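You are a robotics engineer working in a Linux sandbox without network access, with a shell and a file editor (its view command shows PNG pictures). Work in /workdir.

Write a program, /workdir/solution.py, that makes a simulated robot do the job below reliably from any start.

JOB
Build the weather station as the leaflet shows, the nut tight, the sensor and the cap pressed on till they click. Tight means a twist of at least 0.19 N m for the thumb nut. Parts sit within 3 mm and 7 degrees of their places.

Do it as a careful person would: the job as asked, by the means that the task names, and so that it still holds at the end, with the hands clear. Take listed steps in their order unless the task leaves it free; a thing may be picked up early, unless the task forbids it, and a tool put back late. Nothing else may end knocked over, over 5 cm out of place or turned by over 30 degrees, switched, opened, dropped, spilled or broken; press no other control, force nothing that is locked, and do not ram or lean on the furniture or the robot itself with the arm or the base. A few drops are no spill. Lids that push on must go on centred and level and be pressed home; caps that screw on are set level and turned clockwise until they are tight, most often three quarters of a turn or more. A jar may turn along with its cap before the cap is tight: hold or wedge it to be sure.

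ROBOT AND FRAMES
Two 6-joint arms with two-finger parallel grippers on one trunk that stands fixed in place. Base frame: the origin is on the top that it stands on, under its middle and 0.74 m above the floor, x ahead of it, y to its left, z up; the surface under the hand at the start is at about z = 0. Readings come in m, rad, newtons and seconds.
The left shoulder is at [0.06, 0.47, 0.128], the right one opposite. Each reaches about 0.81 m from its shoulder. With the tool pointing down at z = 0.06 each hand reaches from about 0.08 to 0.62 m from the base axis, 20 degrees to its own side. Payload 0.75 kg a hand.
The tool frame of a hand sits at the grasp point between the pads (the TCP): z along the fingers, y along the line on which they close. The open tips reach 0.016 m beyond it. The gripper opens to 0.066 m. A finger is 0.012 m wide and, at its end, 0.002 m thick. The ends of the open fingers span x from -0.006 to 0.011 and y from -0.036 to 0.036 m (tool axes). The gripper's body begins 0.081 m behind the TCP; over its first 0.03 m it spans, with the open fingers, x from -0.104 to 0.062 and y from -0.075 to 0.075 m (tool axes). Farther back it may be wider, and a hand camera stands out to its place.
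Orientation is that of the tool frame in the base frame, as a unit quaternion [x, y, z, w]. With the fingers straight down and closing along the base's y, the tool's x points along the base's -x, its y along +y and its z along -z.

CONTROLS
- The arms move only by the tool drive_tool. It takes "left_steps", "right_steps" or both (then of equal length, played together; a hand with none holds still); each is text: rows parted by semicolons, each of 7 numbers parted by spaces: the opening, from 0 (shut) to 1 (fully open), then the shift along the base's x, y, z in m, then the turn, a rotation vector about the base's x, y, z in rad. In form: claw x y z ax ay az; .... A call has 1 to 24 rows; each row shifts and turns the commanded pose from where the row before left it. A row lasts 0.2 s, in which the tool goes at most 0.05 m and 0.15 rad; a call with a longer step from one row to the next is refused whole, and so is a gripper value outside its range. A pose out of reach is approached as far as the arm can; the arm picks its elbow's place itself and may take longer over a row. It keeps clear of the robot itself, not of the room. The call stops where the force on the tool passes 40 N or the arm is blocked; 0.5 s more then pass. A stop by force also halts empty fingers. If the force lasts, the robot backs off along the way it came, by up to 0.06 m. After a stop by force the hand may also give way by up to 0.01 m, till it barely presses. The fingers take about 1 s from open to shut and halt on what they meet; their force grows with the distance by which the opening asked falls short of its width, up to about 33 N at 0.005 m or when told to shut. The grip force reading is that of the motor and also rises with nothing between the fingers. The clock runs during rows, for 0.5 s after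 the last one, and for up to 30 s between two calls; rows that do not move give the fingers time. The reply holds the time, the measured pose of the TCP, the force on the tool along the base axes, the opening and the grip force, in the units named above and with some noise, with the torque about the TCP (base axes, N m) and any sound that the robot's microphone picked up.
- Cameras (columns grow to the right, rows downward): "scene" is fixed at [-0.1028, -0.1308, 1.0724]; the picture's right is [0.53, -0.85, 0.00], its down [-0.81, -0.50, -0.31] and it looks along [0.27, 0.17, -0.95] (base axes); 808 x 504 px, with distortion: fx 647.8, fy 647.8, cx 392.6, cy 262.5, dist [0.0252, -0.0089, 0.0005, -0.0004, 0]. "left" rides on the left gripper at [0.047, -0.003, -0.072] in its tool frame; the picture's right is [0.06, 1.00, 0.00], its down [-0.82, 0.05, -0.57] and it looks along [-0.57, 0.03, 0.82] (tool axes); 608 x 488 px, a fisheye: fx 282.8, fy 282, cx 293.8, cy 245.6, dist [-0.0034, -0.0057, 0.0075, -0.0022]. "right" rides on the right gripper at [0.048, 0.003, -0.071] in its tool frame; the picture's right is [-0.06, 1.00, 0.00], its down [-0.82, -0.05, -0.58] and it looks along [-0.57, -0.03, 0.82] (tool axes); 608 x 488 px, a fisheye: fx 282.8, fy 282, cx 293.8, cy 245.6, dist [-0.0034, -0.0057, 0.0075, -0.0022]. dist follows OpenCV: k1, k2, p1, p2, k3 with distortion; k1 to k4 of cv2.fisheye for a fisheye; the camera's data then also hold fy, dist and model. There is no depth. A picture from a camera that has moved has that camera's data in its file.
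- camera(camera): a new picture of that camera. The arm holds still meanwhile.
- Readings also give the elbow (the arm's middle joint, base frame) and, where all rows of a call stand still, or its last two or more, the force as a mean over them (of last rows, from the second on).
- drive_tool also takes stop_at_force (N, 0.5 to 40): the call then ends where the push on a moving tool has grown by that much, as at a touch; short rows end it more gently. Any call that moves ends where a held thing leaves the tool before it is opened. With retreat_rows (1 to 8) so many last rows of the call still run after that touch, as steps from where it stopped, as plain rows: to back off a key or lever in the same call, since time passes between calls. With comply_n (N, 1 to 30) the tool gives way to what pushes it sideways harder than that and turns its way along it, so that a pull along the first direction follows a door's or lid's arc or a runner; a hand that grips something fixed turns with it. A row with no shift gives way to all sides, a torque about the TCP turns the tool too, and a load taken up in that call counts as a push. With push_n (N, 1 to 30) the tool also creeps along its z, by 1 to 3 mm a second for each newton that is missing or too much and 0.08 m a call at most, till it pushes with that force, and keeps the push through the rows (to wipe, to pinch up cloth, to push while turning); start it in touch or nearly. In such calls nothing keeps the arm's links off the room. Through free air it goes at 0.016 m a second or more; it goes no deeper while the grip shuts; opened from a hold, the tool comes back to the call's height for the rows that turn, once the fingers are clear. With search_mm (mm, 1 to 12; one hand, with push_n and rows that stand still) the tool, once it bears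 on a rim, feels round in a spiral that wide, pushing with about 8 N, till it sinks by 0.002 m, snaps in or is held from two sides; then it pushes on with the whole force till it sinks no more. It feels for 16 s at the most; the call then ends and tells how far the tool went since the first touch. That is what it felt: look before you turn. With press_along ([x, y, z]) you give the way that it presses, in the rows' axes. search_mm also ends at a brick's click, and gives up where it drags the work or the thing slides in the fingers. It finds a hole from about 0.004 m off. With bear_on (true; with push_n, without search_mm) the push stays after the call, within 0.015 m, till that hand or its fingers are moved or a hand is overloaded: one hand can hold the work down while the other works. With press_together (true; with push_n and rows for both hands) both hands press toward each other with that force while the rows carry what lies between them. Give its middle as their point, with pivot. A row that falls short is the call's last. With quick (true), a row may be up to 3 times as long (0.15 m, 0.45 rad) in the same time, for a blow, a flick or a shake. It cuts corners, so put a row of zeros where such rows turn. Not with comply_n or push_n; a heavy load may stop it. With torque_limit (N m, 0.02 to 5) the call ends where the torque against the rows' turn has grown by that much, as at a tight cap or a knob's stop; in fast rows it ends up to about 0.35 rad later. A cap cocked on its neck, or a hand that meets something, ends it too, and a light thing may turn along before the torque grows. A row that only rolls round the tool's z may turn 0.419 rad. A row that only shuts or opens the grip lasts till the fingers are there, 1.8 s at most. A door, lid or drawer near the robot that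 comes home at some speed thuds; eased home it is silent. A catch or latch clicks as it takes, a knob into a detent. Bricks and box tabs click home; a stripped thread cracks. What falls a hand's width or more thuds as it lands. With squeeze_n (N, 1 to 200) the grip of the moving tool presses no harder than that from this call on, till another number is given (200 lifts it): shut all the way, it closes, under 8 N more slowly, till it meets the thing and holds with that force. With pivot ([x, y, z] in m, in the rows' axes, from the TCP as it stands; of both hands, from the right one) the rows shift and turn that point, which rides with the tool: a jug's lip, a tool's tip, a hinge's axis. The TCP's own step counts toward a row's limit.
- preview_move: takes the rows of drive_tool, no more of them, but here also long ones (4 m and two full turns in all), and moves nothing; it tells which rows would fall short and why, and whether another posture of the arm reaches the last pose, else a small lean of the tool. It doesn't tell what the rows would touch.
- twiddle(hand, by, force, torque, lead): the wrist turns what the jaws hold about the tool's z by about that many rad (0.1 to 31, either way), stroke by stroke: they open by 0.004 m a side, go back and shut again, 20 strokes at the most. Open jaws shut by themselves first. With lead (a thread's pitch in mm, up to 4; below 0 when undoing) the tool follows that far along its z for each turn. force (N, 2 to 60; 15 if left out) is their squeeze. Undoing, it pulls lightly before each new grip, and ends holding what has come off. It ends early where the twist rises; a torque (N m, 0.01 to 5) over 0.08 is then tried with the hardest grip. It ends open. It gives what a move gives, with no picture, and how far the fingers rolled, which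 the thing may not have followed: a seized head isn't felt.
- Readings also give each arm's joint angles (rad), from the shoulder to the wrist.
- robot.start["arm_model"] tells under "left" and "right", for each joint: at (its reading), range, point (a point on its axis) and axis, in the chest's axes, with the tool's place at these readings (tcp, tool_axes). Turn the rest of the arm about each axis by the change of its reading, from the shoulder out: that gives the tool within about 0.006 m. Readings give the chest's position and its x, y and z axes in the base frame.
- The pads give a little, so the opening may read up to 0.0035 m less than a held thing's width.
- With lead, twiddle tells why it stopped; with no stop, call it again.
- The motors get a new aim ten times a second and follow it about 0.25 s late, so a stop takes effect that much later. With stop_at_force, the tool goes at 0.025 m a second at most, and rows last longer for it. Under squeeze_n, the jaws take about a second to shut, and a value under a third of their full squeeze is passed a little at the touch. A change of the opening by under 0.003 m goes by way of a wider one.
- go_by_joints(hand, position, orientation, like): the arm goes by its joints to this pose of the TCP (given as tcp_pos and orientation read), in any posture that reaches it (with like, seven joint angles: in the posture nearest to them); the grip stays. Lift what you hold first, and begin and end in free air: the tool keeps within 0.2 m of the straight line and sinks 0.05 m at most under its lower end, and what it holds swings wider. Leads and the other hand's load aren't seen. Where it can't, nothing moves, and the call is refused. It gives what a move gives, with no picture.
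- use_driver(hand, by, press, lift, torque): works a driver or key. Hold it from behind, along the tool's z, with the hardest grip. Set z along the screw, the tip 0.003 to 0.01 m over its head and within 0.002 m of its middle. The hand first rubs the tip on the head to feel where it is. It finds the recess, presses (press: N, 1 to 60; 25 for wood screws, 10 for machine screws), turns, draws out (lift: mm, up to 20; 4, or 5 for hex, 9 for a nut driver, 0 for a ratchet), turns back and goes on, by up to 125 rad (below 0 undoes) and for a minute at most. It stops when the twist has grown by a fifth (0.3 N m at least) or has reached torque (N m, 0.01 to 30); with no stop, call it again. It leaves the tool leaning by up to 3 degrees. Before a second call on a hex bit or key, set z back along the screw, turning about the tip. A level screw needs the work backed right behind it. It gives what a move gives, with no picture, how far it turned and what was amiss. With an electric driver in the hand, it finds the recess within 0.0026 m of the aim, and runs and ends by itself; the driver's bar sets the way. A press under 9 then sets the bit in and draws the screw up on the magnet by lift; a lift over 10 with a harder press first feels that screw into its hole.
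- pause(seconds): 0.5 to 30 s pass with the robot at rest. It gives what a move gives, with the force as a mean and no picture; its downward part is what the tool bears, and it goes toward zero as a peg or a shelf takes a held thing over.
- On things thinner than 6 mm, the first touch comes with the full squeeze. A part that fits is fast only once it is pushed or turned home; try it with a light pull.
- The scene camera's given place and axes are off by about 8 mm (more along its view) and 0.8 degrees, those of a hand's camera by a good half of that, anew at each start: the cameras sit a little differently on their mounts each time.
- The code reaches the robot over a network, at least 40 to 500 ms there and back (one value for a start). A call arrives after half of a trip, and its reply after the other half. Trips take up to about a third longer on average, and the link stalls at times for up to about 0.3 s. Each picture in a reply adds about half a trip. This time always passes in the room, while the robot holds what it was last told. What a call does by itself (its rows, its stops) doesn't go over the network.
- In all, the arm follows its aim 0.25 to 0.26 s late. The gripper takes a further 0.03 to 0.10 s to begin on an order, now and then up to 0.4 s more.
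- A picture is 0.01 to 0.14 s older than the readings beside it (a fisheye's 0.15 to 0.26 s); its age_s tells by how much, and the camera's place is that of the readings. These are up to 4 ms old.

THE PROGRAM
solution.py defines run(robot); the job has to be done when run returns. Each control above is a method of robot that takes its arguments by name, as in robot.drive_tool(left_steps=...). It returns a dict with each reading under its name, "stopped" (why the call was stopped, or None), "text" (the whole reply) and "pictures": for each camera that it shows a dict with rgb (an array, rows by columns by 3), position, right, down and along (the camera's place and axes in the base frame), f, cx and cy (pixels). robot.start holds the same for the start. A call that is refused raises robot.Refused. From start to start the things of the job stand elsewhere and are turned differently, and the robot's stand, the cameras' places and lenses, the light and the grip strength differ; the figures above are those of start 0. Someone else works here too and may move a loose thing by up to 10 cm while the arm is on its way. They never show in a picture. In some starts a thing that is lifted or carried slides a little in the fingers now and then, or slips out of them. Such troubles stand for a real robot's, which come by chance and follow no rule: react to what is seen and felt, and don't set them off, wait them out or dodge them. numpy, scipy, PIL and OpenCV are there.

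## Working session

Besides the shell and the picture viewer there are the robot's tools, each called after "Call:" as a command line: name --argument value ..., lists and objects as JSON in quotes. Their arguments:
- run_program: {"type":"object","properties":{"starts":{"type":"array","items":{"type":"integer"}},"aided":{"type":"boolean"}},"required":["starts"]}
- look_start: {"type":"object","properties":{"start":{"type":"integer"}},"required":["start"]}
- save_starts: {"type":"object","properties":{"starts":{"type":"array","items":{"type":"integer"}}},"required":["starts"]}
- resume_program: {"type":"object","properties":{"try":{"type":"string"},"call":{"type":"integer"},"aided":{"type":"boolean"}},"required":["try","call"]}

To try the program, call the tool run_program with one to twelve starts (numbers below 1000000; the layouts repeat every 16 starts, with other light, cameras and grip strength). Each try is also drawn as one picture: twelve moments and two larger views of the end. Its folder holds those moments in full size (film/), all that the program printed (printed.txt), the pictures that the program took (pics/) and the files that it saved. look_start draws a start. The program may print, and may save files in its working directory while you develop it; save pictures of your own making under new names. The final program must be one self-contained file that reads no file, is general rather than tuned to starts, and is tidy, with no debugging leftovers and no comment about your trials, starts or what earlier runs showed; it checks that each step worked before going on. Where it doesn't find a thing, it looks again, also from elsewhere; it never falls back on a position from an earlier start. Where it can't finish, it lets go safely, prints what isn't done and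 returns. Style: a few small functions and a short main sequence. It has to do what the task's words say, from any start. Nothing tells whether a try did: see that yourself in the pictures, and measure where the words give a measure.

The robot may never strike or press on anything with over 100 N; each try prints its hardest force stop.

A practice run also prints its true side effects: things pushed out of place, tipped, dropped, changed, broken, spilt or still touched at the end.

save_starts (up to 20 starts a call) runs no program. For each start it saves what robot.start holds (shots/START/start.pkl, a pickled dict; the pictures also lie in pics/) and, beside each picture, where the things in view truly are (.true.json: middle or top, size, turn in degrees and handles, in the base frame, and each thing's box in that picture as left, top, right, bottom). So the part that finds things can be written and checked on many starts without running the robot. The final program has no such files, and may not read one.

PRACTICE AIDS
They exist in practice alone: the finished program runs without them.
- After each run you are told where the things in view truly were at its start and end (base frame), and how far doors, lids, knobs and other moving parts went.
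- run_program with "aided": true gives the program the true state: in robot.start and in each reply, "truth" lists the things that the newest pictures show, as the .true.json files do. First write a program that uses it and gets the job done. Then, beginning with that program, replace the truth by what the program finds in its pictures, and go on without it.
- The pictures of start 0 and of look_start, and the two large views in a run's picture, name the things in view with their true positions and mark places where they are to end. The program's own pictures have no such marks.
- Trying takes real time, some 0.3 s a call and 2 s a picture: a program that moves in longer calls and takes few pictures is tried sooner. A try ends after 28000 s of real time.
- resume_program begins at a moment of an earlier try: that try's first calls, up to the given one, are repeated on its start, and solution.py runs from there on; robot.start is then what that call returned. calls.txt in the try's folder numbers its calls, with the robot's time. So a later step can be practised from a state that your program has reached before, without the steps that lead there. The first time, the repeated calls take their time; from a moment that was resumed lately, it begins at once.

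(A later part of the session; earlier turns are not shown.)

```bash
cd /workdir && ls && wc -l src/* && cat src/10_geometry.py src/20_views.py
```

```text
a1.py
a2.py
a3.py
a4.py
a5.py
a6.py
a7.py
a8.py
dims.py
ed.py
fitk.py
load.txt
o1
o2
off.py
pics
runs
sfm.py
shots
smoke.py
solution.py
src
start0
tools.py
v
  151 src/10_geometry.py
  129 src/20_views.py
  119 src/30_shapes.py
  102 src/40_fit.py
  137 src/42_find.py
   75 src/45_space.py
   88 src/50_arm.py
   14 src/dev.py
   46 src/e1.py
   36 src/e2.py
   15 src/e3.py
   22 src/e4.py
   39 src/e5.py
   23 src/kin.py
   35 src/x_base.py
 1031 total
"""Builds the weather station of the leaflet with two soft arms and their hand cameras.

The arms first calibrate themselves from their own pictures. Every part is then found by fitting
its outline to pictures, and is picked, measured in the hand, steered to its place and checked.
Poses are 4 x 4 matrices in the base frame. Lengths are in m, those of the shapes in mm.
"""
import functools
import itertools

import cv2
import numpy as np
from scipy.spatial import ConvexHull
from scipy.spatial.distance import cdist
from scipy.spatial.transform import Rotation

MM = 0.001
DEG = np.pi / 180
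X, Y, Z = np.eye(3)


class Trouble(Exception):
    """A step did not work as planned."""


# ---------------------------------------------------------------- poses

def pose(position=(0, 0, 0), axes=np.eye(3)):
    result = np.eye(4)
    result[:3, :3], result[:3, 3] = axes, position
    return result


def turn(vector):
    return cv2.Rodrigues(np.asarray(vector, float))[0]


def turned(vector):
    return pose(axes=turn(vector))


def inverse(frame):
    return pose(-frame[:3, :3].T @ frame[:3, 3], frame[:3, :3].T)


def apply(frame, points):
    return points @ frame[:3, :3].T + frame[:3, 3]


def shifted(frame, shift):
    return pose(frame[:3, 3] + shift, frame[:3, :3])


def stepped(frame, step):
    """The frame shifted by step[:3] and turned about its own origin by step[3:]."""
    return pose(frame[:3, 3] + step[:3], turn(step[3:]) @ frame[:3, :3])


def step_between(start, end):
    rotation = Rotation.from_matrix(end[:3, :3] @ start[:3, :3].T)
    return np.concatenate([end[:3, 3] - start[:3, 3], rotation.as_rotvec()])


def length(vectors):
    return np.sqrt(np.sum(np.square(vectors), axis=-1))


def unit(vectors):
    return vectors / np.maximum(length(vectors), 1e-12)[..., None]


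def heading(angle):
    return np.array([np.cos(angle), np.sin(angle), 0])


def bearing_of(vector):
    return np.arctan2(vector[1], vector[0])


def wrapped(angle, period=2 * np.pi):
    return (angle + period / 2) % period - period / 2


def angle_between(a, b):
    return np.arccos(np.clip(a @ b, -1, 1))


# ---------------------------------------------------------------- arm kinematics

SIDE = {"left": 1, "right": -1}
UPPER_ARM, FOREARM, HAND = np.array([0.05955, 0, 0.3]), 0.3, 0.19974
JOINT_RANGE = np.array([[-3.0, -1.7, 0.42, -2.9, 0.22, -2.95], [3.0, 1.15, 3.0, 2.9, 2.12, 2.95]])
CAMERA_MOUNT = {"left": pose([0.0474, -0.0029, -0.071], turn([-0.49064, -0.46182, 1.45901])),
                "right": pose([0.0474, 0.0029, -0.071], turn([-0.46856, -0.49797, 1.57385]))}


def shoulder(hand):
    return np.array([0.06, 0.47 * SIDE[hand], 0.128])


def chain(hand, q):
    """The tool's pose as the motors read it, and a point and the axis of each joint."""
    upper = turn(q[0] * Z) @ turn(q[1] * Y)
    lower = upper @ turn((q[2] - np.pi / 2) * Y) @ turn(q[3] * X)
    tool = lower @ turn((q[4] + np.pi / 2) * Y) @ turn(q[5] * Z)
    root = shoulder(hand)
    elbow = root + upper @ UPPER_ARM
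    wrist = elbow + lower[:, 0] * FOREARM
    return (pose(wrist + tool[:, 2] * HAND, tool), np.array([root, root, elbow, wrist, wrist, wrist]),
            np.array([Z, upper[:, 1], upper[:, 1], lower[:, 0], lower[:, 1], tool[:, 2]]))


def joints_for(hand, tool):
    """The joint angles at which the motors read this pose; out of reach, the elbow comes out straight."""
    wrist = tool[:3, 3] - tool[:3, 2] * HAND - shoulder(hand)
    upper, crook = length(UPPER_ARM), np.arctan2(UPPER_ARM[0], UPPER_ARM[2])
    bend = np.arccos(np.clip((wrist @ wrist - upper ** 2 - FOREARM ** 2) / (2 * upper * FOREARM), -1, 1))
    lean = np.arctan2(length(wrist[:2]), wrist[2]) - np.arctan2(FOREARM * np.sin(bend), upper + FOREARM * np.cos(bend))
    m = (turn(bearing_of(wrist) * Z) @ turn((lean + bend - np.pi / 2) * Y)).T @ tool[:3, :3]
    return np.array([bearing_of(wrist), lean - crook, bend + crook, np.arctan2(m[1, 2], -m[2, 2]),
                     np.arccos(np.clip(m[0, 2], -1, 1)), np.arctan2(m[0, 1], -m[0, 0])])


def weight_torques(tool, points, axes):
    """The torques of the arm's own weight about its joints."""
    middles = [(points[1] + points[2]) / 2, (points[2] + points[3]) / 2, points[3] + tool[:3, :3] @ [-0.015, 0, 0.09]]
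    levers = np.array(middles)[:, None] - points
    borne = np.arange(6) < np.array([[2], [3], [6]])
    return 7.8 * np.sum(borne * (axes[:, 1] * levers[..., 0] - axes[:, 0] * levers[..., 1]), axis=0)


class ArmModel:
    """Where a hand and its camera truly are: errors of the stand, joints, camera mount and flex."""
    SPREAD = np.array([8, 8, 8, 10, 10, 1, 15, 15, 15, 60, 40, 40, 5, 5, 5, 7, 7, 7, 0.01, 1, 2, 5, 5, 5]) * 1e-3

    def __init__(self, hand):
        self.hand, self.errors = hand, np.zeros(24)

    def tool(self, q):
        e = self.errors
        true_q = q + e[6:12] + e[18:] * weight_torques(*chain(self.hand, q))
        stand = pose(shoulder(self.hand))
        return stepped(stand, e[:6]) @ inverse(stand) @ chain(self.hand, true_q)[0]

    def mount(self):
        return stepped(CAMERA_MOUNT[self.hand], self.errors[12:18])

    def joints(self, tool, rounds=3):
        q = nominal = joints_for(self.hand, tool)
        for _ in range(rounds):
            q = q + wrapped(nominal - joints_for(self.hand, self.tool(q)))
        return q


# ---------------------------------------------------------------- pictures

class View:
    """A hand camera's picture, with the joint angles and the finger gap at which it was taken."""

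    def __init__(self, picture, model, q, gap):
        self.lens, self.model, self.q, self.gap = picture, model, q, gap
        self.rgb, self.focal = picture["rgb"], picture["f"]
        self.locate()

    def locate(self):
        self.tool = self.model.tool(self.q)
        self.camera = self.tool @ self.model.mount()
        self.hands = [fingers(self.tool, self.gap)]

    def stretch(self, angle):
        k, square = self.lens["dist"], angle * angle
        return 1 + square * (k[0] + square * (k[1] + square * (k[2] + square * k[3])))

    def pixels(self, points):
        x, y, z = np.moveaxis(apply(inverse(self.camera), points), -1, 0)
        radius = np.maximum(np.hypot(x, y), 1e-9)
        angle = np.minimum(np.arctan2(radius, z), 1.5)
        scale = angle * self.stretch(angle) / radius
        return np.stack([self.lens["cx"] + self.focal * scale * x, self.lens["cy"] + self.lens["fy"] * scale * y], -1)

    def rays(self, pixels):
        """Unit rays in the camera's axes."""
        flat = (pixels - [self.lens["cx"], self.lens["cy"]]) / [self.focal, self.lens["fy"]]
        angle = length(flat)
        for _ in range(4):
            angle = length(flat) / self.stretch(angle)
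        return np.column_stack([unit(flat) * np.sin(angle)[:, None], np.cos(angle)])

    def shows(self, pixels, rim=6):
        size = np.array(self.rgb.shape[1::-1])
        inside = np.all((pixels > rim) & (pixels < size - 1 - rim), axis=-1)
        return inside & (length(pixels - [self.lens["cx"], self.lens["cy"]]) < 1.07 * self.focal - rim)

    def open_area(self, bodies, rim):
        """The part of the picture that neither the lens's rim, the fingers nor these bodies cover."""
        area = cv2.circle(np.zeros(self.rgb.shape[:2], np.uint8), (round(self.lens["cx"]), round(self.lens["cy"])),
                          round(1.07 * self.focal), 1, -1)
        for body in self.hands + bodies:
            for solid in body.shape:
                pixels = self.pixels(apply(body.pose, solid.edges[:, 0]))
                pixels = pixels[length(pixels - [self.lens["cx"], self.lens["cy"]]) < 1.4 * self.focal]
                if len(pixels):
                    cv2.fillConvexPoly(area, cv2.convexHull(pixels.round().astype(np.int32)), 0)
        return cv2.erode(area, np.ones((2 * rim + 1, 2 * rim + 1)))


def sample(image, pixels):
    return cv2.remap(image, pixels.astype(np.float32), None, cv2.INTER_LINEAR, borderMode=cv2.BORDER_CONSTANT)


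# ---------------------------------------------------------------- calibration

def features(view):
    finder = cv2.SIFT_create(1200, contrastThreshold=0.02, enable_precise_upscale=True)
    points, marks = finder.detectAndCompute(cv2.cvtColor(view.rgb, cv2.COLOR_RGB2GRAY), view.open_area([], 22))
    return (view.rays(np.array([p.pt for p in points])), np.array([p.size for p in points]),
            np.sqrt(marks / marks.sum(axis=1, keepdims=True)))


def match_views(views):
    """For features seen twice: the numbers of both views, both rays, and how unsharp they are."""
    found = [features(view) for view in views]
    matches = []
    for i, j in itertools.combinations(range(len(views)), 2):
        likeness = found[i][2] @ found[j][2].T
        a, b = np.arange(len(likeness)), likeness.argmax(axis=1)
        best, mutual = likeness[a, b], likeness.argmax(axis=0)[b] == a
        likeness[a, b] = 0
        keep = mutual & (1 - best < 0.6 * (1 - likeness.max(axis=1)))
        u, v, size = found[i][0][a[keep]], found[j][0][b[keep]], found[i][1][a[keep]] + found[j][1][b[keep]]
        if len(u) >= 15:
            agree = cv2.findEssentialMat(u[:, :2] / u[:, 2:], v[:, :2] / v[:, 2:], np.eye(3), cv2.RANSAC, 0.99, 0.006, 100)[1]
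            if agree is not None and agree.sum() >= 12:
                matches += [(i, j, u[k], v[k], np.hypot(1, size[k] / 12)) for k in np.flatnonzero(agree)]
    return [np.array(column) for column in zip(*matches)]


def match_misses(views, matches):
    """The angles by which matched rays miss each other, and their slopes for a step of either camera."""
    i, j, u, v, blur = matches
    cameras = np.array([view.camera for view in views])
    a, b = np.einsum("nij,nj->ni", cameras[i, :3, :3], u), np.einsum("nij,nj->ni", cameras[j, :3, :3], v)
    base = cameras[j, :3, 3] - cameras[i, :3, 3]
    across_a, across_b, normal = np.cross(base, a), np.cross(b, base), np.cross(a, b)
    scale = np.sqrt(length(across_a) ** 2 + length(across_b) ** 2 + 1e-6)[:, None]
    miss = np.sum(base * normal, axis=1, keepdims=True) / scale
    by_shift = normal - miss * (np.cross(a, across_a) - np.cross(b, across_b)) / scale
    weight = 1 / (scale * blur[:, None])
    return (miss[:, 0] / blur, np.hstack([-by_shift, np.cross(a, across_b)]) * weight,
            np.hstack([by_shift, np.cross(b, across_a)]) * weight)


def camera_slopes(view, models):
    """How the view's camera moves with each error of the arm models."""
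    slopes = np.zeros((6, len(models), 24))
    for k in range(24):
        view.model.errors[k] += 1e-5
        moved = view.model.tool(view.q) @ view.model.mount()
        view.model.errors[k] -= 1e-5
        slopes[:, models.index(view.model), k] = step_between(view.camera, moved) / 1e-5
    return slopes.reshape(6, -1)


def calibrate(models, views, matches):
    """Sets the arm models so that the rays of matched features meet."""
    stiffness = np.tile(ArmModel.SPREAD, len(models)) ** -2
    for scale in np.r_[np.geomspace(0.05, 0.002, 12), [0.002] * 4]:
        miss, by_first, by_second = match_misses(views, matches)
        slopes = np.zeros((len(miss), len(stiffness)))
        for k, view in enumerate(views):
            own = camera_slopes(view, models)
            slopes[matches[0] == k] += by_first[matches[0] == k] @ own
            slopes[matches[1] == k] += by_second[matches[1] == k] @ own
        weighted = slopes.T * (0.1 / scale ** 2 / (1 + (miss / scale) ** 2) ** 2)
        errors = np.concatenate([model.errors for model in models])
        errors -= np.linalg.solve(weighted @ slopes + np.diag(stiffness), weighted @ miss + stiffness * errors)
        for model, part in zip(models, errors.reshape(-1, 24)):
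            model.errors = part
        for view in views:
            view.locate()
    return np.median(abs(miss))
```

```bash
cd /workdir && cat src/30_shapes.py src/40_fit.py
```

```text
# ---------------------------------------------------------------- shapes

class Solid:
    """A convex piece of one colour, with points along its edges. Only traced pieces are fitted."""

    def __init__(self, colour, corners, traced=True):
        self.colour, self.traced, self.corners = colour, traced, np.array(corners, float) * MM
        self.middle = self.corners.mean(axis=0)
        self.radius = length(self.corners - self.middle).max()
        hull = ConvexHull(self.corners)
        self.planes = np.unique(hull.equations.round(7), axis=0)
        rows = []
        for face, k in itertools.product(range(len(hull.simplices)), range(3)):
            other = hull.neighbors[face, k]
            normals = hull.equations[[face, other], :3]
            if face < other and normals[0] @ normals[1] < 0.99999:
                a, b = self.corners[np.delete(hull.simplices[face], k)]
                count = max(1, round(length(b - a) / max(1.2 * MM, self.radius / 25)))
                rows += [(a + (b - a) * (i + 0.5) / count, (b - a) / count, *normals) for i in range(count)]
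        self.edges = np.array(rows)

    def distance(self, points):
        return np.max(points @ self.planes[:, :3].T + self.planes[:, 3], axis=1)

    def outline(self, eye):
        """Points of the outline seen from eye, their outward normals and the edge each stands for."""
        facing = np.einsum("nij,nj->ni", self.edges[:, 2:], eye - self.edges[:, 0])
        points, along, first, second = np.moveaxis(self.edges[facing.prod(axis=1) < 0], 1, 0)
        outward = unit(np.cross(along, points - eye))
        return points, outward * np.sign(np.sum(outward * (points - self.middle), axis=1))[:, None], along

    def entered(self, eye, points):
        """The share of the way from eye to each point at which the ray enters, or infinity."""
        ways, share = points - eye, np.full(len(points), np.inf)
        near = length(np.cross(unit(ways), self.middle - eye)) < self.radius
        if near.any():
            rate = ways[near] @ self.planes[:, :3].T
            cut = -(self.planes[:, :3] @ eye + self.planes[:, 3]) / (rate + 1e-15)
            enter, leave = np.where(rate < 0, cut, 0).max(axis=1), np.where(rate >= 0, cut, np.inf).min(axis=1)
            share[near] = np.where(enter < leave, enter, np.inf)
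        return share


class Body:
    """A thing of a known shape at a pose, and how well it matched the pictures when it was last fitted."""

    def __init__(self, kind, frame, shape=None):
        self.kind, self.pose, self.shape = kind, frame, shape or SHAPES[kind]
        self.radius = max(length(solid.corners).max() for solid in self.shape)
        self.match, self.seen = 0.0, 0

    def corners(self):
        return apply(self.pose, np.vstack([solid.corners for solid in self.shape]))

    def middle(self):
        return apply(self.pose, self.shape[0].middle)


def lathe(*rings, sides=48):
    """Corners of a round piece from (radius, height) pairs."""
    return np.array([r * heading(a) + z * Z for r, z in rings for a in np.arange(sides) * 2 * np.pi / sides])


def box(xs, ys, zs, bevel=0.0):
    corners = np.array(list(itertools.product(xs, ys, zs)), float)
    inward = np.sign(corners.mean(axis=0) - corners) * bevel
    return np.vstack([corners + inward * (1 - axis) for axis in (X, Y, Z)]) if bevel else corners


def spun(corners, vector):
    return corners @ turn(vector).T


def disc(colour, radius, height):
    return Solid(colour, lathe((radius, height), (radius, height + 0.02), sides=20))


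@functools.cache
def finger_shapes(half):
    finger = np.vstack([box((-1.7, 8.5), (0, 2), (15.3,)), box((-26, 23), (6, 28), (-46, -60))]) + [0, half, 0]
    root = box((-26, 23), (half + 6, 78), (-46, -97))
    return [Solid("black", corners * [1, side, 1], False) for corners in (finger, root) for side in (1, -1)]


def fingers(tool, gap):
    return Body("fingers", tool, finger_shapes(round(gap / MM) / 2))


BOWL = spun(lathe(*[(16.2 * np.cos(a), -16.2 * np.sin(a)) for a in np.linspace(0, 1.45, 7)], sides=28), -90 * DEG * X)
BLOCKS = [(-94, 42), (-16, 42), (62, 42)]
SHAPES = {
    "foot": [Solid("grey", lathe((48, 2.7), (48, 11), (47, 12), sides=60)), Solid("white", lathe((28, 12), (28, 17.6))),
             Solid("black", box((-7.7, 7.7), (-23.65, -14.15), (17.6, 25))),
             Solid("metal", lathe((6.4, 17.6), (6.4, 47.5), sides=16)), Solid("metal", lathe((3.9, 47.5), (3.9, 135), sides=16)),
             Solid("metal", lathe((2.9, 135), (2.9, 169), (1, 172), sides=16))],
    "sensor": [Solid("green", box((-7, 7), (-4.4, 4.4), (5.5, 20), 1)), Solid("yellow", box((-4.4, 4.4), (-1.45, 1.45), (0, 5.5)))],
    "louvre": [Solid("white", lathe((28, 0), (28, 8.5), (7, 13))), Solid("white", lathe((6.5, 8), (6.5, 16), sides=16), False),
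               disc("hole", 4.2, 16)],
    "roof": [Solid("blue", lathe((28, 0), (28, 8.4), (18.8, 16))), disc("hole", 4.2, 16)],
    "nut": [Solid("yellow", lathe((12.7, 4.5), (12.7, 14), sides=32)), Solid("yellow", lathe((8, 0), (8, 4.5), sides=16), False),
            disc("hole", 4.35, 14)],
    "bearing": [Solid("metal", lathe((10.8, 0), (10.8, 7), sides=32)), disc("red", 8.85, 7), disc("metal", 5.5, 7.02)],
    "hub": [Solid("orange", lathe((26, 0), (26, 21))), disc("hole", 3.15, 21),
            *[Solid("hole", spun(box((13.4, 20.6), (-3.6, 3.6), (21, 21.02)), k * 120 * DEG * Z)) for k in range(3)]],
    "cap": [Solid("red", lathe((6.7, 0), (6.7, 21), (1.7, 24), sides=24))],
    "cup": [Solid("black", BOWL + [43.2, 2.2, 0]), Solid("black", box((-6, 6), (-6, 6), (-6.8, 6.7), 0.6)),
            Solid("black", box((-3.3, 3.3), (-3.3, 3.3), (-21.4, 0), 0.5)), Solid("black", box((0, 29), (-2.5, 2.5), (-2.1, 2.1)))],
    "board": [Solid("wood", box((-120, 120), (-75, 75), (0, 11))), Solid("wood", box((-102, -86), (-43, -33), (11, 19)), False),
              *[Solid("wood", box((x - 9, x + 9), (y - 9, y + 9), (11, 27)), False) for x, y in BLOCKS],
              *[Solid("hole", box((x - 3.7, x + 3.7), (y - 3.7, y + 3.7), (27, 27.02))) for x, y in BLOCKS]],
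    "leaflet": [Solid("white", spun(box((-210, 210), (0, 3), (0, 297)), -27 * DEG * X)),
                Solid("table", np.vstack([box((-205, 205), (15, 193), (0,)), box((-205, 205), (140, 193), (250,))]), False)],
    "post": [Solid("black", lathe((56, 0), (56, 25), sides=16), False),
             *[Solid("black", lathe((25, z), (25, z + 200), sides=12), False) for z in (0, 200, 400)]],
    "stand": [Solid("black", lathe((110, 0), (110, 12), sides=16), False), Solid("black", box((-200, 0), (-60, 60), (0, 45)), False),
              Solid("black", lathe((72, 0), (72, 70), (55, 150), sides=12), False)],
}


# ---------------------------------------------------------------- fitting outlines

BRIGHT = np.ones(3) / 3
SHADES = {"white": [BRIGHT], "metal": [BRIGHT, -BRIGHT], "black": [-BRIGHT], "grey": [-BRIGHT], "hole": [-BRIGHT],
          "green": [(-1.1, 1, -0.3)], "red": [(1, -1.3, 0)], "orange": [(1, -0.3, -0.9)], "blue": [(-1.2, 0, 1)],
          "yellow": [(0.5, 0.5, -1.1), BRIGHT / 2], "wood": [(0.9, 0.3, -1)]}


def hidden(view, points, bodies, own=None):
    """Which points lie behind another piece, or before one of their own piece's colour."""
    result = np.zeros(len(points), bool)
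    for body in bodies:
        into = inverse(body.pose)
        eye, local = apply(into, view.camera[:3, 3]), apply(into, points)
        for solid in body.shape:
            if solid is not own:
                result |= solid.entered(eye, local) < (1e9 if own and solid.colour == own.colour else 1)
    return result


def visible_outline(view, body, bodies):
    """For each traced piece: its visible outline points, their normals, edges and the size of a pixel there."""
    eye = view.camera[:3, 3]
    for solid in body.shape:
        if solid.traced:
            points, outward, along = solid.outline(apply(inverse(body.pose), eye))
            points, outward, along = apply(body.pose, points), outward @ body.pose[:3, :3].T, along @ body.pose[:3, :3].T
            pixel = length(points - eye) / view.focal
            probe = points + (1.5 * outward + 5 * unit(eye - points)) * pixel[:, None]
            keep = view.shows(view.pixels(points)) & ~hidden(view, probe, bodies + view.hands, solid)
            if keep.any():
                yield solid, points[keep], outward[keep], along[keep], pixel[keep]


def find_edges(view, colour, points, outward, along, pixel, reach):
    """How many pixels outward of each point the piece's colour ends, and how sharply."""
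    steps = np.arange(-reach - 1, reach + 1.1, 0.5)
    line = points[:, None] + outward[:, None] * (pixel[:, None] * steps)[..., None]
    colours = np.mean([sample(view.rgb, view.pixels(line + along[:, None] * s)) for s in (-0.3, 0.3)], axis=0)
    colours = cv2.GaussianBlur(colours, (5, 1), 1.1)
    drop, steps = np.max((colours[:, :-2] - colours[:, 2:]) @ np.transpose(SHADES[colour]), axis=2), steps[1:-1]
    peaks = (drop[:, 1:-1] >= drop[:, :-2]) & (drop[:, 1:-1] >= drop[:, 2:])
    worth = peaks * np.sqrt(np.maximum(drop[:, 1:-1], 0)) * np.exp(-0.7 * (steps[1:-1] / reach) ** 2)
    rows, best = np.arange(len(points)), worth.argmax(axis=1) + 1
    before, peak, after = (drop[rows, best + k] for k in (-1, 0, 1))
    fine = np.clip(0.25 * (before - after) / np.minimum(before - 2 * peak + after, -1e-6), -0.25, 0.25)
    return steps[best] + fine, peak * (worth.max(axis=1) > 0)


def outline_misses(view, body, bodies, reach):
    """Per outline point: its miss in pixels, the edge's clearness, its length and its slopes for a step of the body."""
    rows = [np.zeros((0, 9))]
    for solid, points, outward, along, pixel in visible_outline(view, body, bodies):
        span = np.clip(round(reach / pixel.mean()), 2, 25)
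        miss, sharpness = find_edges(view, solid.colour, points, outward, along, pixel, span)
        slopes = np.hstack([outward, np.cross(points - body.pose[:3, 3], outward)]) / pixel[:, None]
        size = length(np.cross(along, unit(points - view.camera[:3, 3]))) / pixel
        rows.append(np.column_stack([miss, np.clip((sharpness - 2) / 6, 0, 1), np.minimum(size, 6), slopes]))
    rows = np.vstack(rows)
    return rows[:, 0], rows[:, 1], rows[:, 2], rows[:, 3:]


def fit(views, spreads, others=(), reach=4 * MM, play=0.5 * MM):
    """Moves bodies till their outlines lie on the pictures' edges, and notes how much of each does.

    spreads gives for each body how far off its pose may be, along and about the base's axes.
    Each camera but the last may give way by about play.
    """
    bodies = list(spreads)
    priors, cameras = [body.pose for body in bodies], [view.camera for view in views]
    plays = [[play if view is not views[-1] else 1e-6] * 3 for view in views]
    stiffness = np.concatenate([*spreads.values(), *plays]) ** -2.0
    for span in np.r_[np.geomspace(reach, 0.8 * MM, 5), 0.6 * MM, 0.6 * MM]:
        strayed = [step_between(prior, body.pose) for prior, body in zip(priors, bodies)]
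        strayed += [view.camera[:3, 3] - camera[:3, 3] for camera, view in zip(cameras, views)]
        system, pull = np.diag(stiffness), -stiffness * np.concatenate(strayed)
        for b, body in enumerate(bodies):
            good = body.seen = 0
            for v, view in enumerate(views):
                miss, clear, size, slopes = outline_misses(view, body, bodies + list(others), span)
                scale = max(0.8, 0.5 * span * view.focal / length(body.pose[:3, 3] - view.camera[:3, 3]))
                slopes = np.hstack([slopes, -slopes[:, :3]])
                weighted = slopes.T * (0.3 * clear * size / (1 + (miss / scale) ** 2) ** 2 / scale)
                index = np.r_[6 * b + np.arange(6), 6 * len(bodies) + 3 * v + np.arange(3)]
                system[np.ix_(index, index)] += weighted @ slopes
                pull[index] += weighted @ miss
                good, body.seen = good + np.sum(size * clear * (abs(miss) < 1.2)), body.seen + size.sum()
            body.match = good / max(body.seen, 15)
        change = np.linalg.solve(system, pull)
        for body, step in zip(bodies, change[:6 * len(bodies)].reshape(-1, 6)):
            body.pose = stepped(body.pose, step)
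        for view, step in zip(views, change[6 * len(bodies):].reshape(-1, 3)):
            view.camera = shifted(view.camera, step)
    for view, camera in zip(views, cameras):
        view.camera = camera


def spread(across, up, lean, spin):
    """How far off a pose may be, in mm and degrees."""
    return np.array([across * MM, across * MM, up * MM, lean * DEG, lean * DEG, spin * DEG])
```

```bash
cd /workdir && cat src/42_find.py src/45_space.py src/50_arm.py
```

```text
# ---------------------------------------------------------------- finding things on the table

CELL = 1.6 * MM
TABLE_GRID = np.stack(np.meshgrid(np.arange(-0.18, 0.74, CELL), np.arange(-0.58, 0.58, CELL), indexing="ij"), axis=-1)
PAINT = {"table": (170, 170, 170), "metal": (165, 165, 165), "white": (222, 217, 217), "grey": (110, 110, 110),
         "black": (40, 40, 40), "hole": (60, 50, 45), "green": (75, 150, 95), "yellow": (205, 170, 80),
         "blue": (70, 120, 205), "red": (195, 65, 65), "orange": (230, 145, 70), "wood": (220, 200, 165)}
HUES = np.float32([[0.33, 0.33, 0.33], [1.6, -1.6, 0], [0.6, 0.6, -1.2]])
UPRIGHT, ON_FACE, ON_SIDE, UPSIDE_DOWN = (turn(np.array(v) * DEG) for v in ([0, 0, 0], [90, 0, 0], [0, 90, 0], [180, 0, 0]))


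def rests(axes, yaws=(0,)):
    return [turn(yaw * DEG * Z) @ axes for yaw in yaws]


ALL_ROUND = range(0, 360, 30)
RESTS = {"leaflet": rests(UPRIGHT, range(-114, -65, 3)),
         "board": rests(UPRIGHT, range(-108, -71, 3)),
         "foot": rests(UPRIGHT, range(0, 360, 20)),
         "louvre": rests(UPRIGHT),
         "roof": rests(UPRIGHT),
         "hub": rests(UPRIGHT, range(0, 120, 20)),
         "cup": rests(turn(-10.5 * DEG * Y) @ ON_FACE, range(0, 360, 12)),
         "bearing": rests(UPRIGHT),
         "nut": rests(UPRIGHT),
         "cap": rests(UPRIGHT) + rests(ON_FACE, ALL_ROUND),
         "sensor": rests(UPRIGHT, range(0, 180, 30)) + rests(ON_FACE, ALL_ROUND)}
COUNTS = {"louvre": 4, "cup": 3}
TALL = ("post", "stand", "leaflet")
LARGE = ("leaflet", "board")
BOARD_TOP = 11 * MM


def in_hues(image):
    return cv2.GaussianBlur((np.float32(image) - np.float32(PAINT["table"])) @ HUES.T, (0, 0), 0.7)


def table_maps(views, things):
    """The table seen from above, made of the three best views of each place: their median, and the darkest, without glints."""
    layers = np.full((3, *TABLE_GRID.shape[:2], 3), PAINT["table"], np.uint8)
    worths, size = np.zeros(layers.shape[:3], np.float32), TABLE_GRID.shape[1::-1]
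    coarse = cv2.resize(TABLE_GRID, (size[0] // 5, size[1] // 5))
    coarse = np.dstack([coarse, 13 * MM + BOARD_TOP * on_board(coarse, things, 12 * MM)])
    for view in views:
        pixels, ways = cv2.resize(np.float32(view.pixels(coarse)), size), view.camera[:3, 3] - coarse
        seen = sample(view.open_area([thing for thing in things if thing.kind in TALL], 4), pixels)
        worth, colours = cv2.resize(np.float32(ways[..., 2] / length(ways) ** 1.5), size) * seen, sample(view.rgb, pixels)
        ground = np.median(colours[worth >= 0.5 * worth.max()][::9], axis=0)
        colours = cv2.transform(colours, np.diag(PAINT["table"] / np.maximum(ground, 30)))
        cells = np.nonzero(worth > worths.min(axis=0))
        slot = worths[:, *cells].argmin(axis=0)
        layers[slot, *cells], worths[slot, *cells] = colours[cells], worth[cells]
    best = np.take_along_axis(layers, worths.argmax(axis=0)[None, ..., None], axis=0)
    layers = np.float32(np.sort(np.where((worths > 0.6 * worths.max(axis=0))[..., None], layers, best), axis=0))
    wood = on_board(TABLE_GRID, things)
    if wood.any():
        layers[:, wood] *= PAINT["table"] / np.median(layers[1, wood], axis=0)
    return [in_hues(layers[1]), in_hues(layers[0])]


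def on_board(points, things, margin=0.0):
    result = np.zeros(points.shape[:-1], bool)
    for board in of_kind(things, "board"):
        result |= np.all(abs((points[..., :2] - board.pose[:2, 3]) @ board.pose[:2, :2]) < np.array([0.12, 0.075]) + margin, axis=-1)
    return result


def of_kind(things, *kinds):
    return [thing for thing in things if thing.kind in kinds]


def top_view(body):
    """How the body looks in the table's map, and the cell of its origin in that picture."""
    corners = body.corners()[:, :2] / CELL
    rim = 4 + 0.04 * body.radius / CELL
    low, high = np.floor(corners.min(axis=0) - rim).astype(int), np.ceil(corners.max(axis=0) + rim).astype(int)
    image = np.full((*(high - low) * 4, 3), PAINT["table"], np.uint8)
    for solid in sorted(body.shape, key=lambda solid: apply(body.pose, solid.corners)[:, 2].max()):
        points = (apply(body.pose, solid.corners)[:, :2] / CELL - low) * 4 + 1.5
        cv2.fillConvexPoly(image, cv2.convexHull(points[:, ::-1].round().astype(np.int32)), PAINT[solid.colour])
    return in_hues(cv2.resize(image, None, fx=0.25, fy=0.25, interpolation=cv2.INTER_AREA)), -low


def likely_poses(chart, kind, count):
    """Poses at which the map looks like a thing of this kind, each with its score."""
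    for axes in RESTS[kind]:
        template, origin = top_view(Body(kind, pose(axes=axes)))
        size, evened = template.shape[1::-1], 0.3 if kind in LARGE else 0.9
        template -= evened * template.mean(axis=(0, 1))
        mean, square = (cv2.blur(image, size, anchor=(0, 0)) for image in (chart, chart * chart))
        power, chart_power = np.mean(template ** 2) * 3, (square - evened * (2 - evened) * mean * mean) @ np.ones(3, np.float32)
        score = cv2.matchTemplate(chart, template, cv2.TM_CCORR) / np.prod(size)
        score /= np.sqrt(power * (chart_power + 0.25 * power))[:len(score), :score.shape[1]]
        for _ in range(count):
            _, best, _, cell = cv2.minMaxLoc(score)
            cv2.circle(score, cell, min(size) // 2, 0, -1)
            yield best, pose([*TABLE_GRID[tuple(origin + cell[::-1])], 0], axes)


def best_views(views, body, things, count):
    middle = body.middle()
    clear = [view for view in views if view.shows(view.pixels(middle), 12) and not hidden(view, middle[None], view.hands + things)[0]]
    return sorted(clear, key=lambda view: length(view.camera[:3, 3] - middle) - 0.5 * view.camera[2, 3])[:count]


def resting(kind, frame, things):
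    """A thing of this kind at this place, set down on the table or the board."""
    body = Body(kind, frame)
    return Body(kind, shifted(frame, (BOARD_TOP * on_board(body.middle(), things) - body.corners()[:, 2].min()) * Z))


def clashes(body, things):
    return any(length((thing.middle() - body.middle())[:2]) < 0.7 * max(thing.shape[0].radius, body.shape[0].radius)
               for thing in things if thing.kind == body.kind or thing.kind not in TALL + LARGE)


def find(views, charts, kind, count, things):
    """Up to count more things of this kind: the likeliest places in the maps are tried till outlines fit."""
    peaks = sorted((peak for chart in charts for peak in likely_poses(chart, kind, COUNTS.get(kind, 1) + 3)), key=lambda peak: -peak[0])
    found, tried = [], []
    for score, frame in peaks:
        body = resting(kind, frame, things)
        if len(found) < count and len(tried) < 30 and not clashes(body, things + found):
            near = [thing for thing in things if length(thing.middle() - body.middle()) < 0.15]
            flat = kind in LARGE + ("foot",)
            fit(best_views(views, body, near, 8 if flat else 5), {body: spread(6, 5, 0.5 if flat else 12, 15)}, near,
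                reach=(14 if kind in LARGE else 7) * MM, play=0.3 * MM)
            tried.append(body)
            body.score, body.rank = score, len(tried)
            if body.match > (0.45 if kind == "leaflet" else 0.75):
                found.append(body)
    for body in sorted(tried, key=lambda body: -body.match):
        if len(found) < count and body.match > (0.25 if kind == "leaflet" else 0.55) and not clashes(body, things + found):
            found.append(body)
    return found


# ---------------------------------------------------------------- free space

ROOMY = 25 * MM
PALM = np.array([[52, 0, -80, 16], [32, 0, -87, 13], [-12, 0, -118, 33], [-52, 0, -126, 17], [0, 0, -158, 43], [0, 0, -200, 43],
                 *[[x, y, -94, 20] for x in (-11, 7) for y in (-28, 0, 28)],
                 *[[x, y, -88, 22] for x in (-11, 7) for y in (-61, 61)],
                 *[[x, y, z, 19] for x, z in ((-77, -120), (-97, -111)) for y in (-10, 10)]]) * MM
FINGER = np.array([[0.3, 1.8, 13, 2.4], [6.5, 1.8, 13, 2.4], [-1.5, 4, 5, 4.3], [6.7, 4, 5, 4.3], [-4.5, 7, -7, 6.5], [7.7, 7, -7, 6.5],
                   [-8, 11, -22, 9.5], [9, 11, -22, 9.5], [-13, 17, -44, 15], [10, 17, -44, 15], [-2, 17, -66, 19]]) * MM


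def hand_balls(gap):
    """Balls (x, y, z, radius) that fill the hand, in the tool's axes."""
    finger = FINGER + [0, gap / 2, 0, 0]
    return np.vstack([finger, finger * [1, -1, 1, 1], PALM])


def placed(frame, balls):
    return np.column_stack([apply(frame, balls[:, :3]), balls[:, 3]])


def rod(start, end, radii):
    return np.column_stack([np.linspace(start, end, len(radii)), np.array(radii) * MM])


def link_balls(hand, q):
    root, _, elbow, wrist, _, _ = chain(hand, q)[1]
    return np.vstack([rod(root, elbow, [75, 55, 45, 45, 50, 60]), rod(elbow, wrist, [60, 58, 50, 35, 35, 42, 45, 45])[1:-1]])


def ball_gap(first, second):
    return (cdist(first[:, :3], second[:, :3]) - first[:, 3:] - second[:, 3]).min(initial=ROOMY)


def body_gap(balls, bodies):
    """The least distance between the balls and the table or the bodies, up to ROOMY."""
    least = min(ROOMY, np.min(balls[:, 2] - balls[:, 3]))
    apart = cdist([body.pose[:3, 3] for body in bodies], balls[:, :3]) - balls[:, 3]
    for body, distances in zip(bodies, apart):
        near = balls[distances < body.radius + least]
        if len(near):
            local = (near[:, :3] - body.pose[:3, 3]) @ body.pose[:3, :3]
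            least = min(least, *(np.min(solid.distance(local) - near[:, 3]) for solid in body.shape))
    return least


def between(start, end, stride=0.05):
    return np.linspace(start, end, int(length((end - start) * [1, 1, 0.8, 0.5, 0.5, 0.3]) / stride) + 2)[1:]


def find_way(room, start, end):
    """Joint angles to pass on a way from start to end; room(q) tells how much room the arm has at q."""
    ends = [(q, room(q)) for q in (start, end)]

    def free(way, wanted):
        return all(room(q) > min(wanted, *(have + 0.04 * length(q - at) - 3 * MM for at, have in ends)) for q in way)

    if free(between(start, end), 0.9 * ROOMY):
        return [end]
    dice, trees = np.random.default_rng(0), ([[start]], [[end]])
    for boldness in np.linspace(0, 1, 200):
        via = start + (end - start) * np.clip(dice.uniform(-0.3, 1.3), 0, 1)
        via = np.clip(via + dice.normal([0, -0.6, -0.2, 0, 0, 0], [1, 0.7, 1, 1, 1, 1]) * (0.25 + 0.6 * boldness), *JOINT_RANGE)
        wanted, reached = (0.9 - 0.5 * boldness) * ROOMY, []
        for tree in trees if free([via], wanted) else ():
            nearest = sorted(tree, key=lambda way: length(way[-1] - via) + 0.5 * len(way))[:2]
            way = next((way for way in nearest if free(between(way[-1], via), wanted)), None)
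            if way:
                tree.append(way + [via])
                reached.append(way)
        if len(reached) == 2:
            return reached[0][1:] + [via] + reached[1][::-1]
    return None


# ---------------------------------------------------------------- driving an arm

OPEN = 66 * MM


class Arm:
    """One arm. Its joints trail their command, so moves allow for the friction that the motors read."""
    SOFTNESS = np.array([4, 6.0, 4.6, 16, 8, 10]) * 1e-3
    FRICTION = np.array([0.3, 1.3, 1.4, 0.11, 0.3, 0.07])

    def __init__(self, robot, hand, things):
        self.robot, self.hand, self.things = robot, hand, things
        self.model = ArmModel(hand)
        self.other = self.held = self.grip = None
        self.opening = OPEN
        self.note(robot.start)

    def note(self, reply):
        read = pose(reply[f"{self.hand}_tcp_pos"], Rotation.from_quat(reply[f"{self.hand}_orientation"]).as_matrix())
        self.q, self.gap = joints_for(self.hand, read), reply[f"{self.hand}_finger_gap"]
        self.tool, self.force = self.model.tool(self.q), np.array(reply[f"{self.hand}_wrist_force"])
        _, points, axes = chain(self.hand, self.q)
        self.lead = -self.SOFTNESS * (np.cross(axes, points[3] - points) @ self.force + axes @ reply[f"{self.hand}_ft_torque"])
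        if self.held:
            self.held.pose = self.tool @ self.grip

    def call(self, control, **arguments):
        reply = getattr(self.robot, control)(**arguments)
        self.note(reply)
        self.other.note(reply)
        return reply

    def drive(self, steps, **options):
        rows = [" ".join(f"{value:.5f}" for value in (self.opening / OPEN, *step)) for step in steps]
        for first in range(0, len(rows), 24):
            reply = self.call("drive_tool", **{f"{self.hand}_steps": ";".join(rows[first:first + 24])}, **options)
            if reply["stopped"]:
                break
        return reply

    def follow(self, way, pace=45 * MM, **options):
        """Passes these joint angles, aiming as far beyond them as the friction asks."""
        last_step = way[-1] - (way[-2] if len(way) > 1 else self.q)
        lead = self.SOFTNESS * self.FRICTION * np.tanh(last_step / 0.003)
        aims, steps = [self.q + self.lead] + [q + lead for q in way], []
        for start, end in zip(aims, aims[1:]):
            for count in itertools.count(2):
                tools = [chain(self.hand, q)[0] for q in np.linspace(start, end, count)]
                part = np.array([step_between(a, b) for a, b in zip(tools, tools[1:])])
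                if length(part[:, :3]).max() < pace and length(part[:, 3:]).max() < 0.14:
                    steps += list(part)
                    break
        return self.drive(steps + [np.zeros(6)], **options)

    def balls(self, q=None, gap=None):
        q = self.q if q is None else q
        balls = hand_balls(self.gap if gap is None else gap)
        if self.held:
            balls = np.vstack([balls, placed(self.grip, self.held.balls)])
        return placed(self.model.tool(q), balls), link_balls(self.hand, q)

    def room(self, q, others=np.zeros((0, 4))):
        """How far the arm is at these joint angles from the things, itself and the other balls."""
        hand, links = self.balls(q)
        whole = np.vstack([hand, links[3:]])
        return min(body_gap(whole, [thing for thing in self.things if thing is not self.held]),
                   ball_gap(hand, links[:8]), ball_gap(whole, others))

    def travel(self, q):
        others = np.vstack(self.other.balls())
        way = find_way(lambda at: self.room(at, others), self.q, q)
        if way is None:
            raise Trouble(f"the {self.hand} arm finds no free way")
        if self.follow(way)["stopped"]:
            raise Trouble(f"the {self.hand} arm was stopped on its way")

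    def look(self):
        picture = self.robot.camera(camera=self.hand)["pictures"][self.hand]
        view = View(picture, self.model, self.q, self.gap)
        view.hands.append(fingers(self.other.tool, self.other.gap))
        return view


def pointing(yaw, tilt=0.0, roll=0.0):
    """The axes of a tool that points down, then leans by tilt toward the heading yaw."""
    return turn(yaw * Z) @ turn((np.pi - tilt) * Y) @ turn(roll * Z)
```

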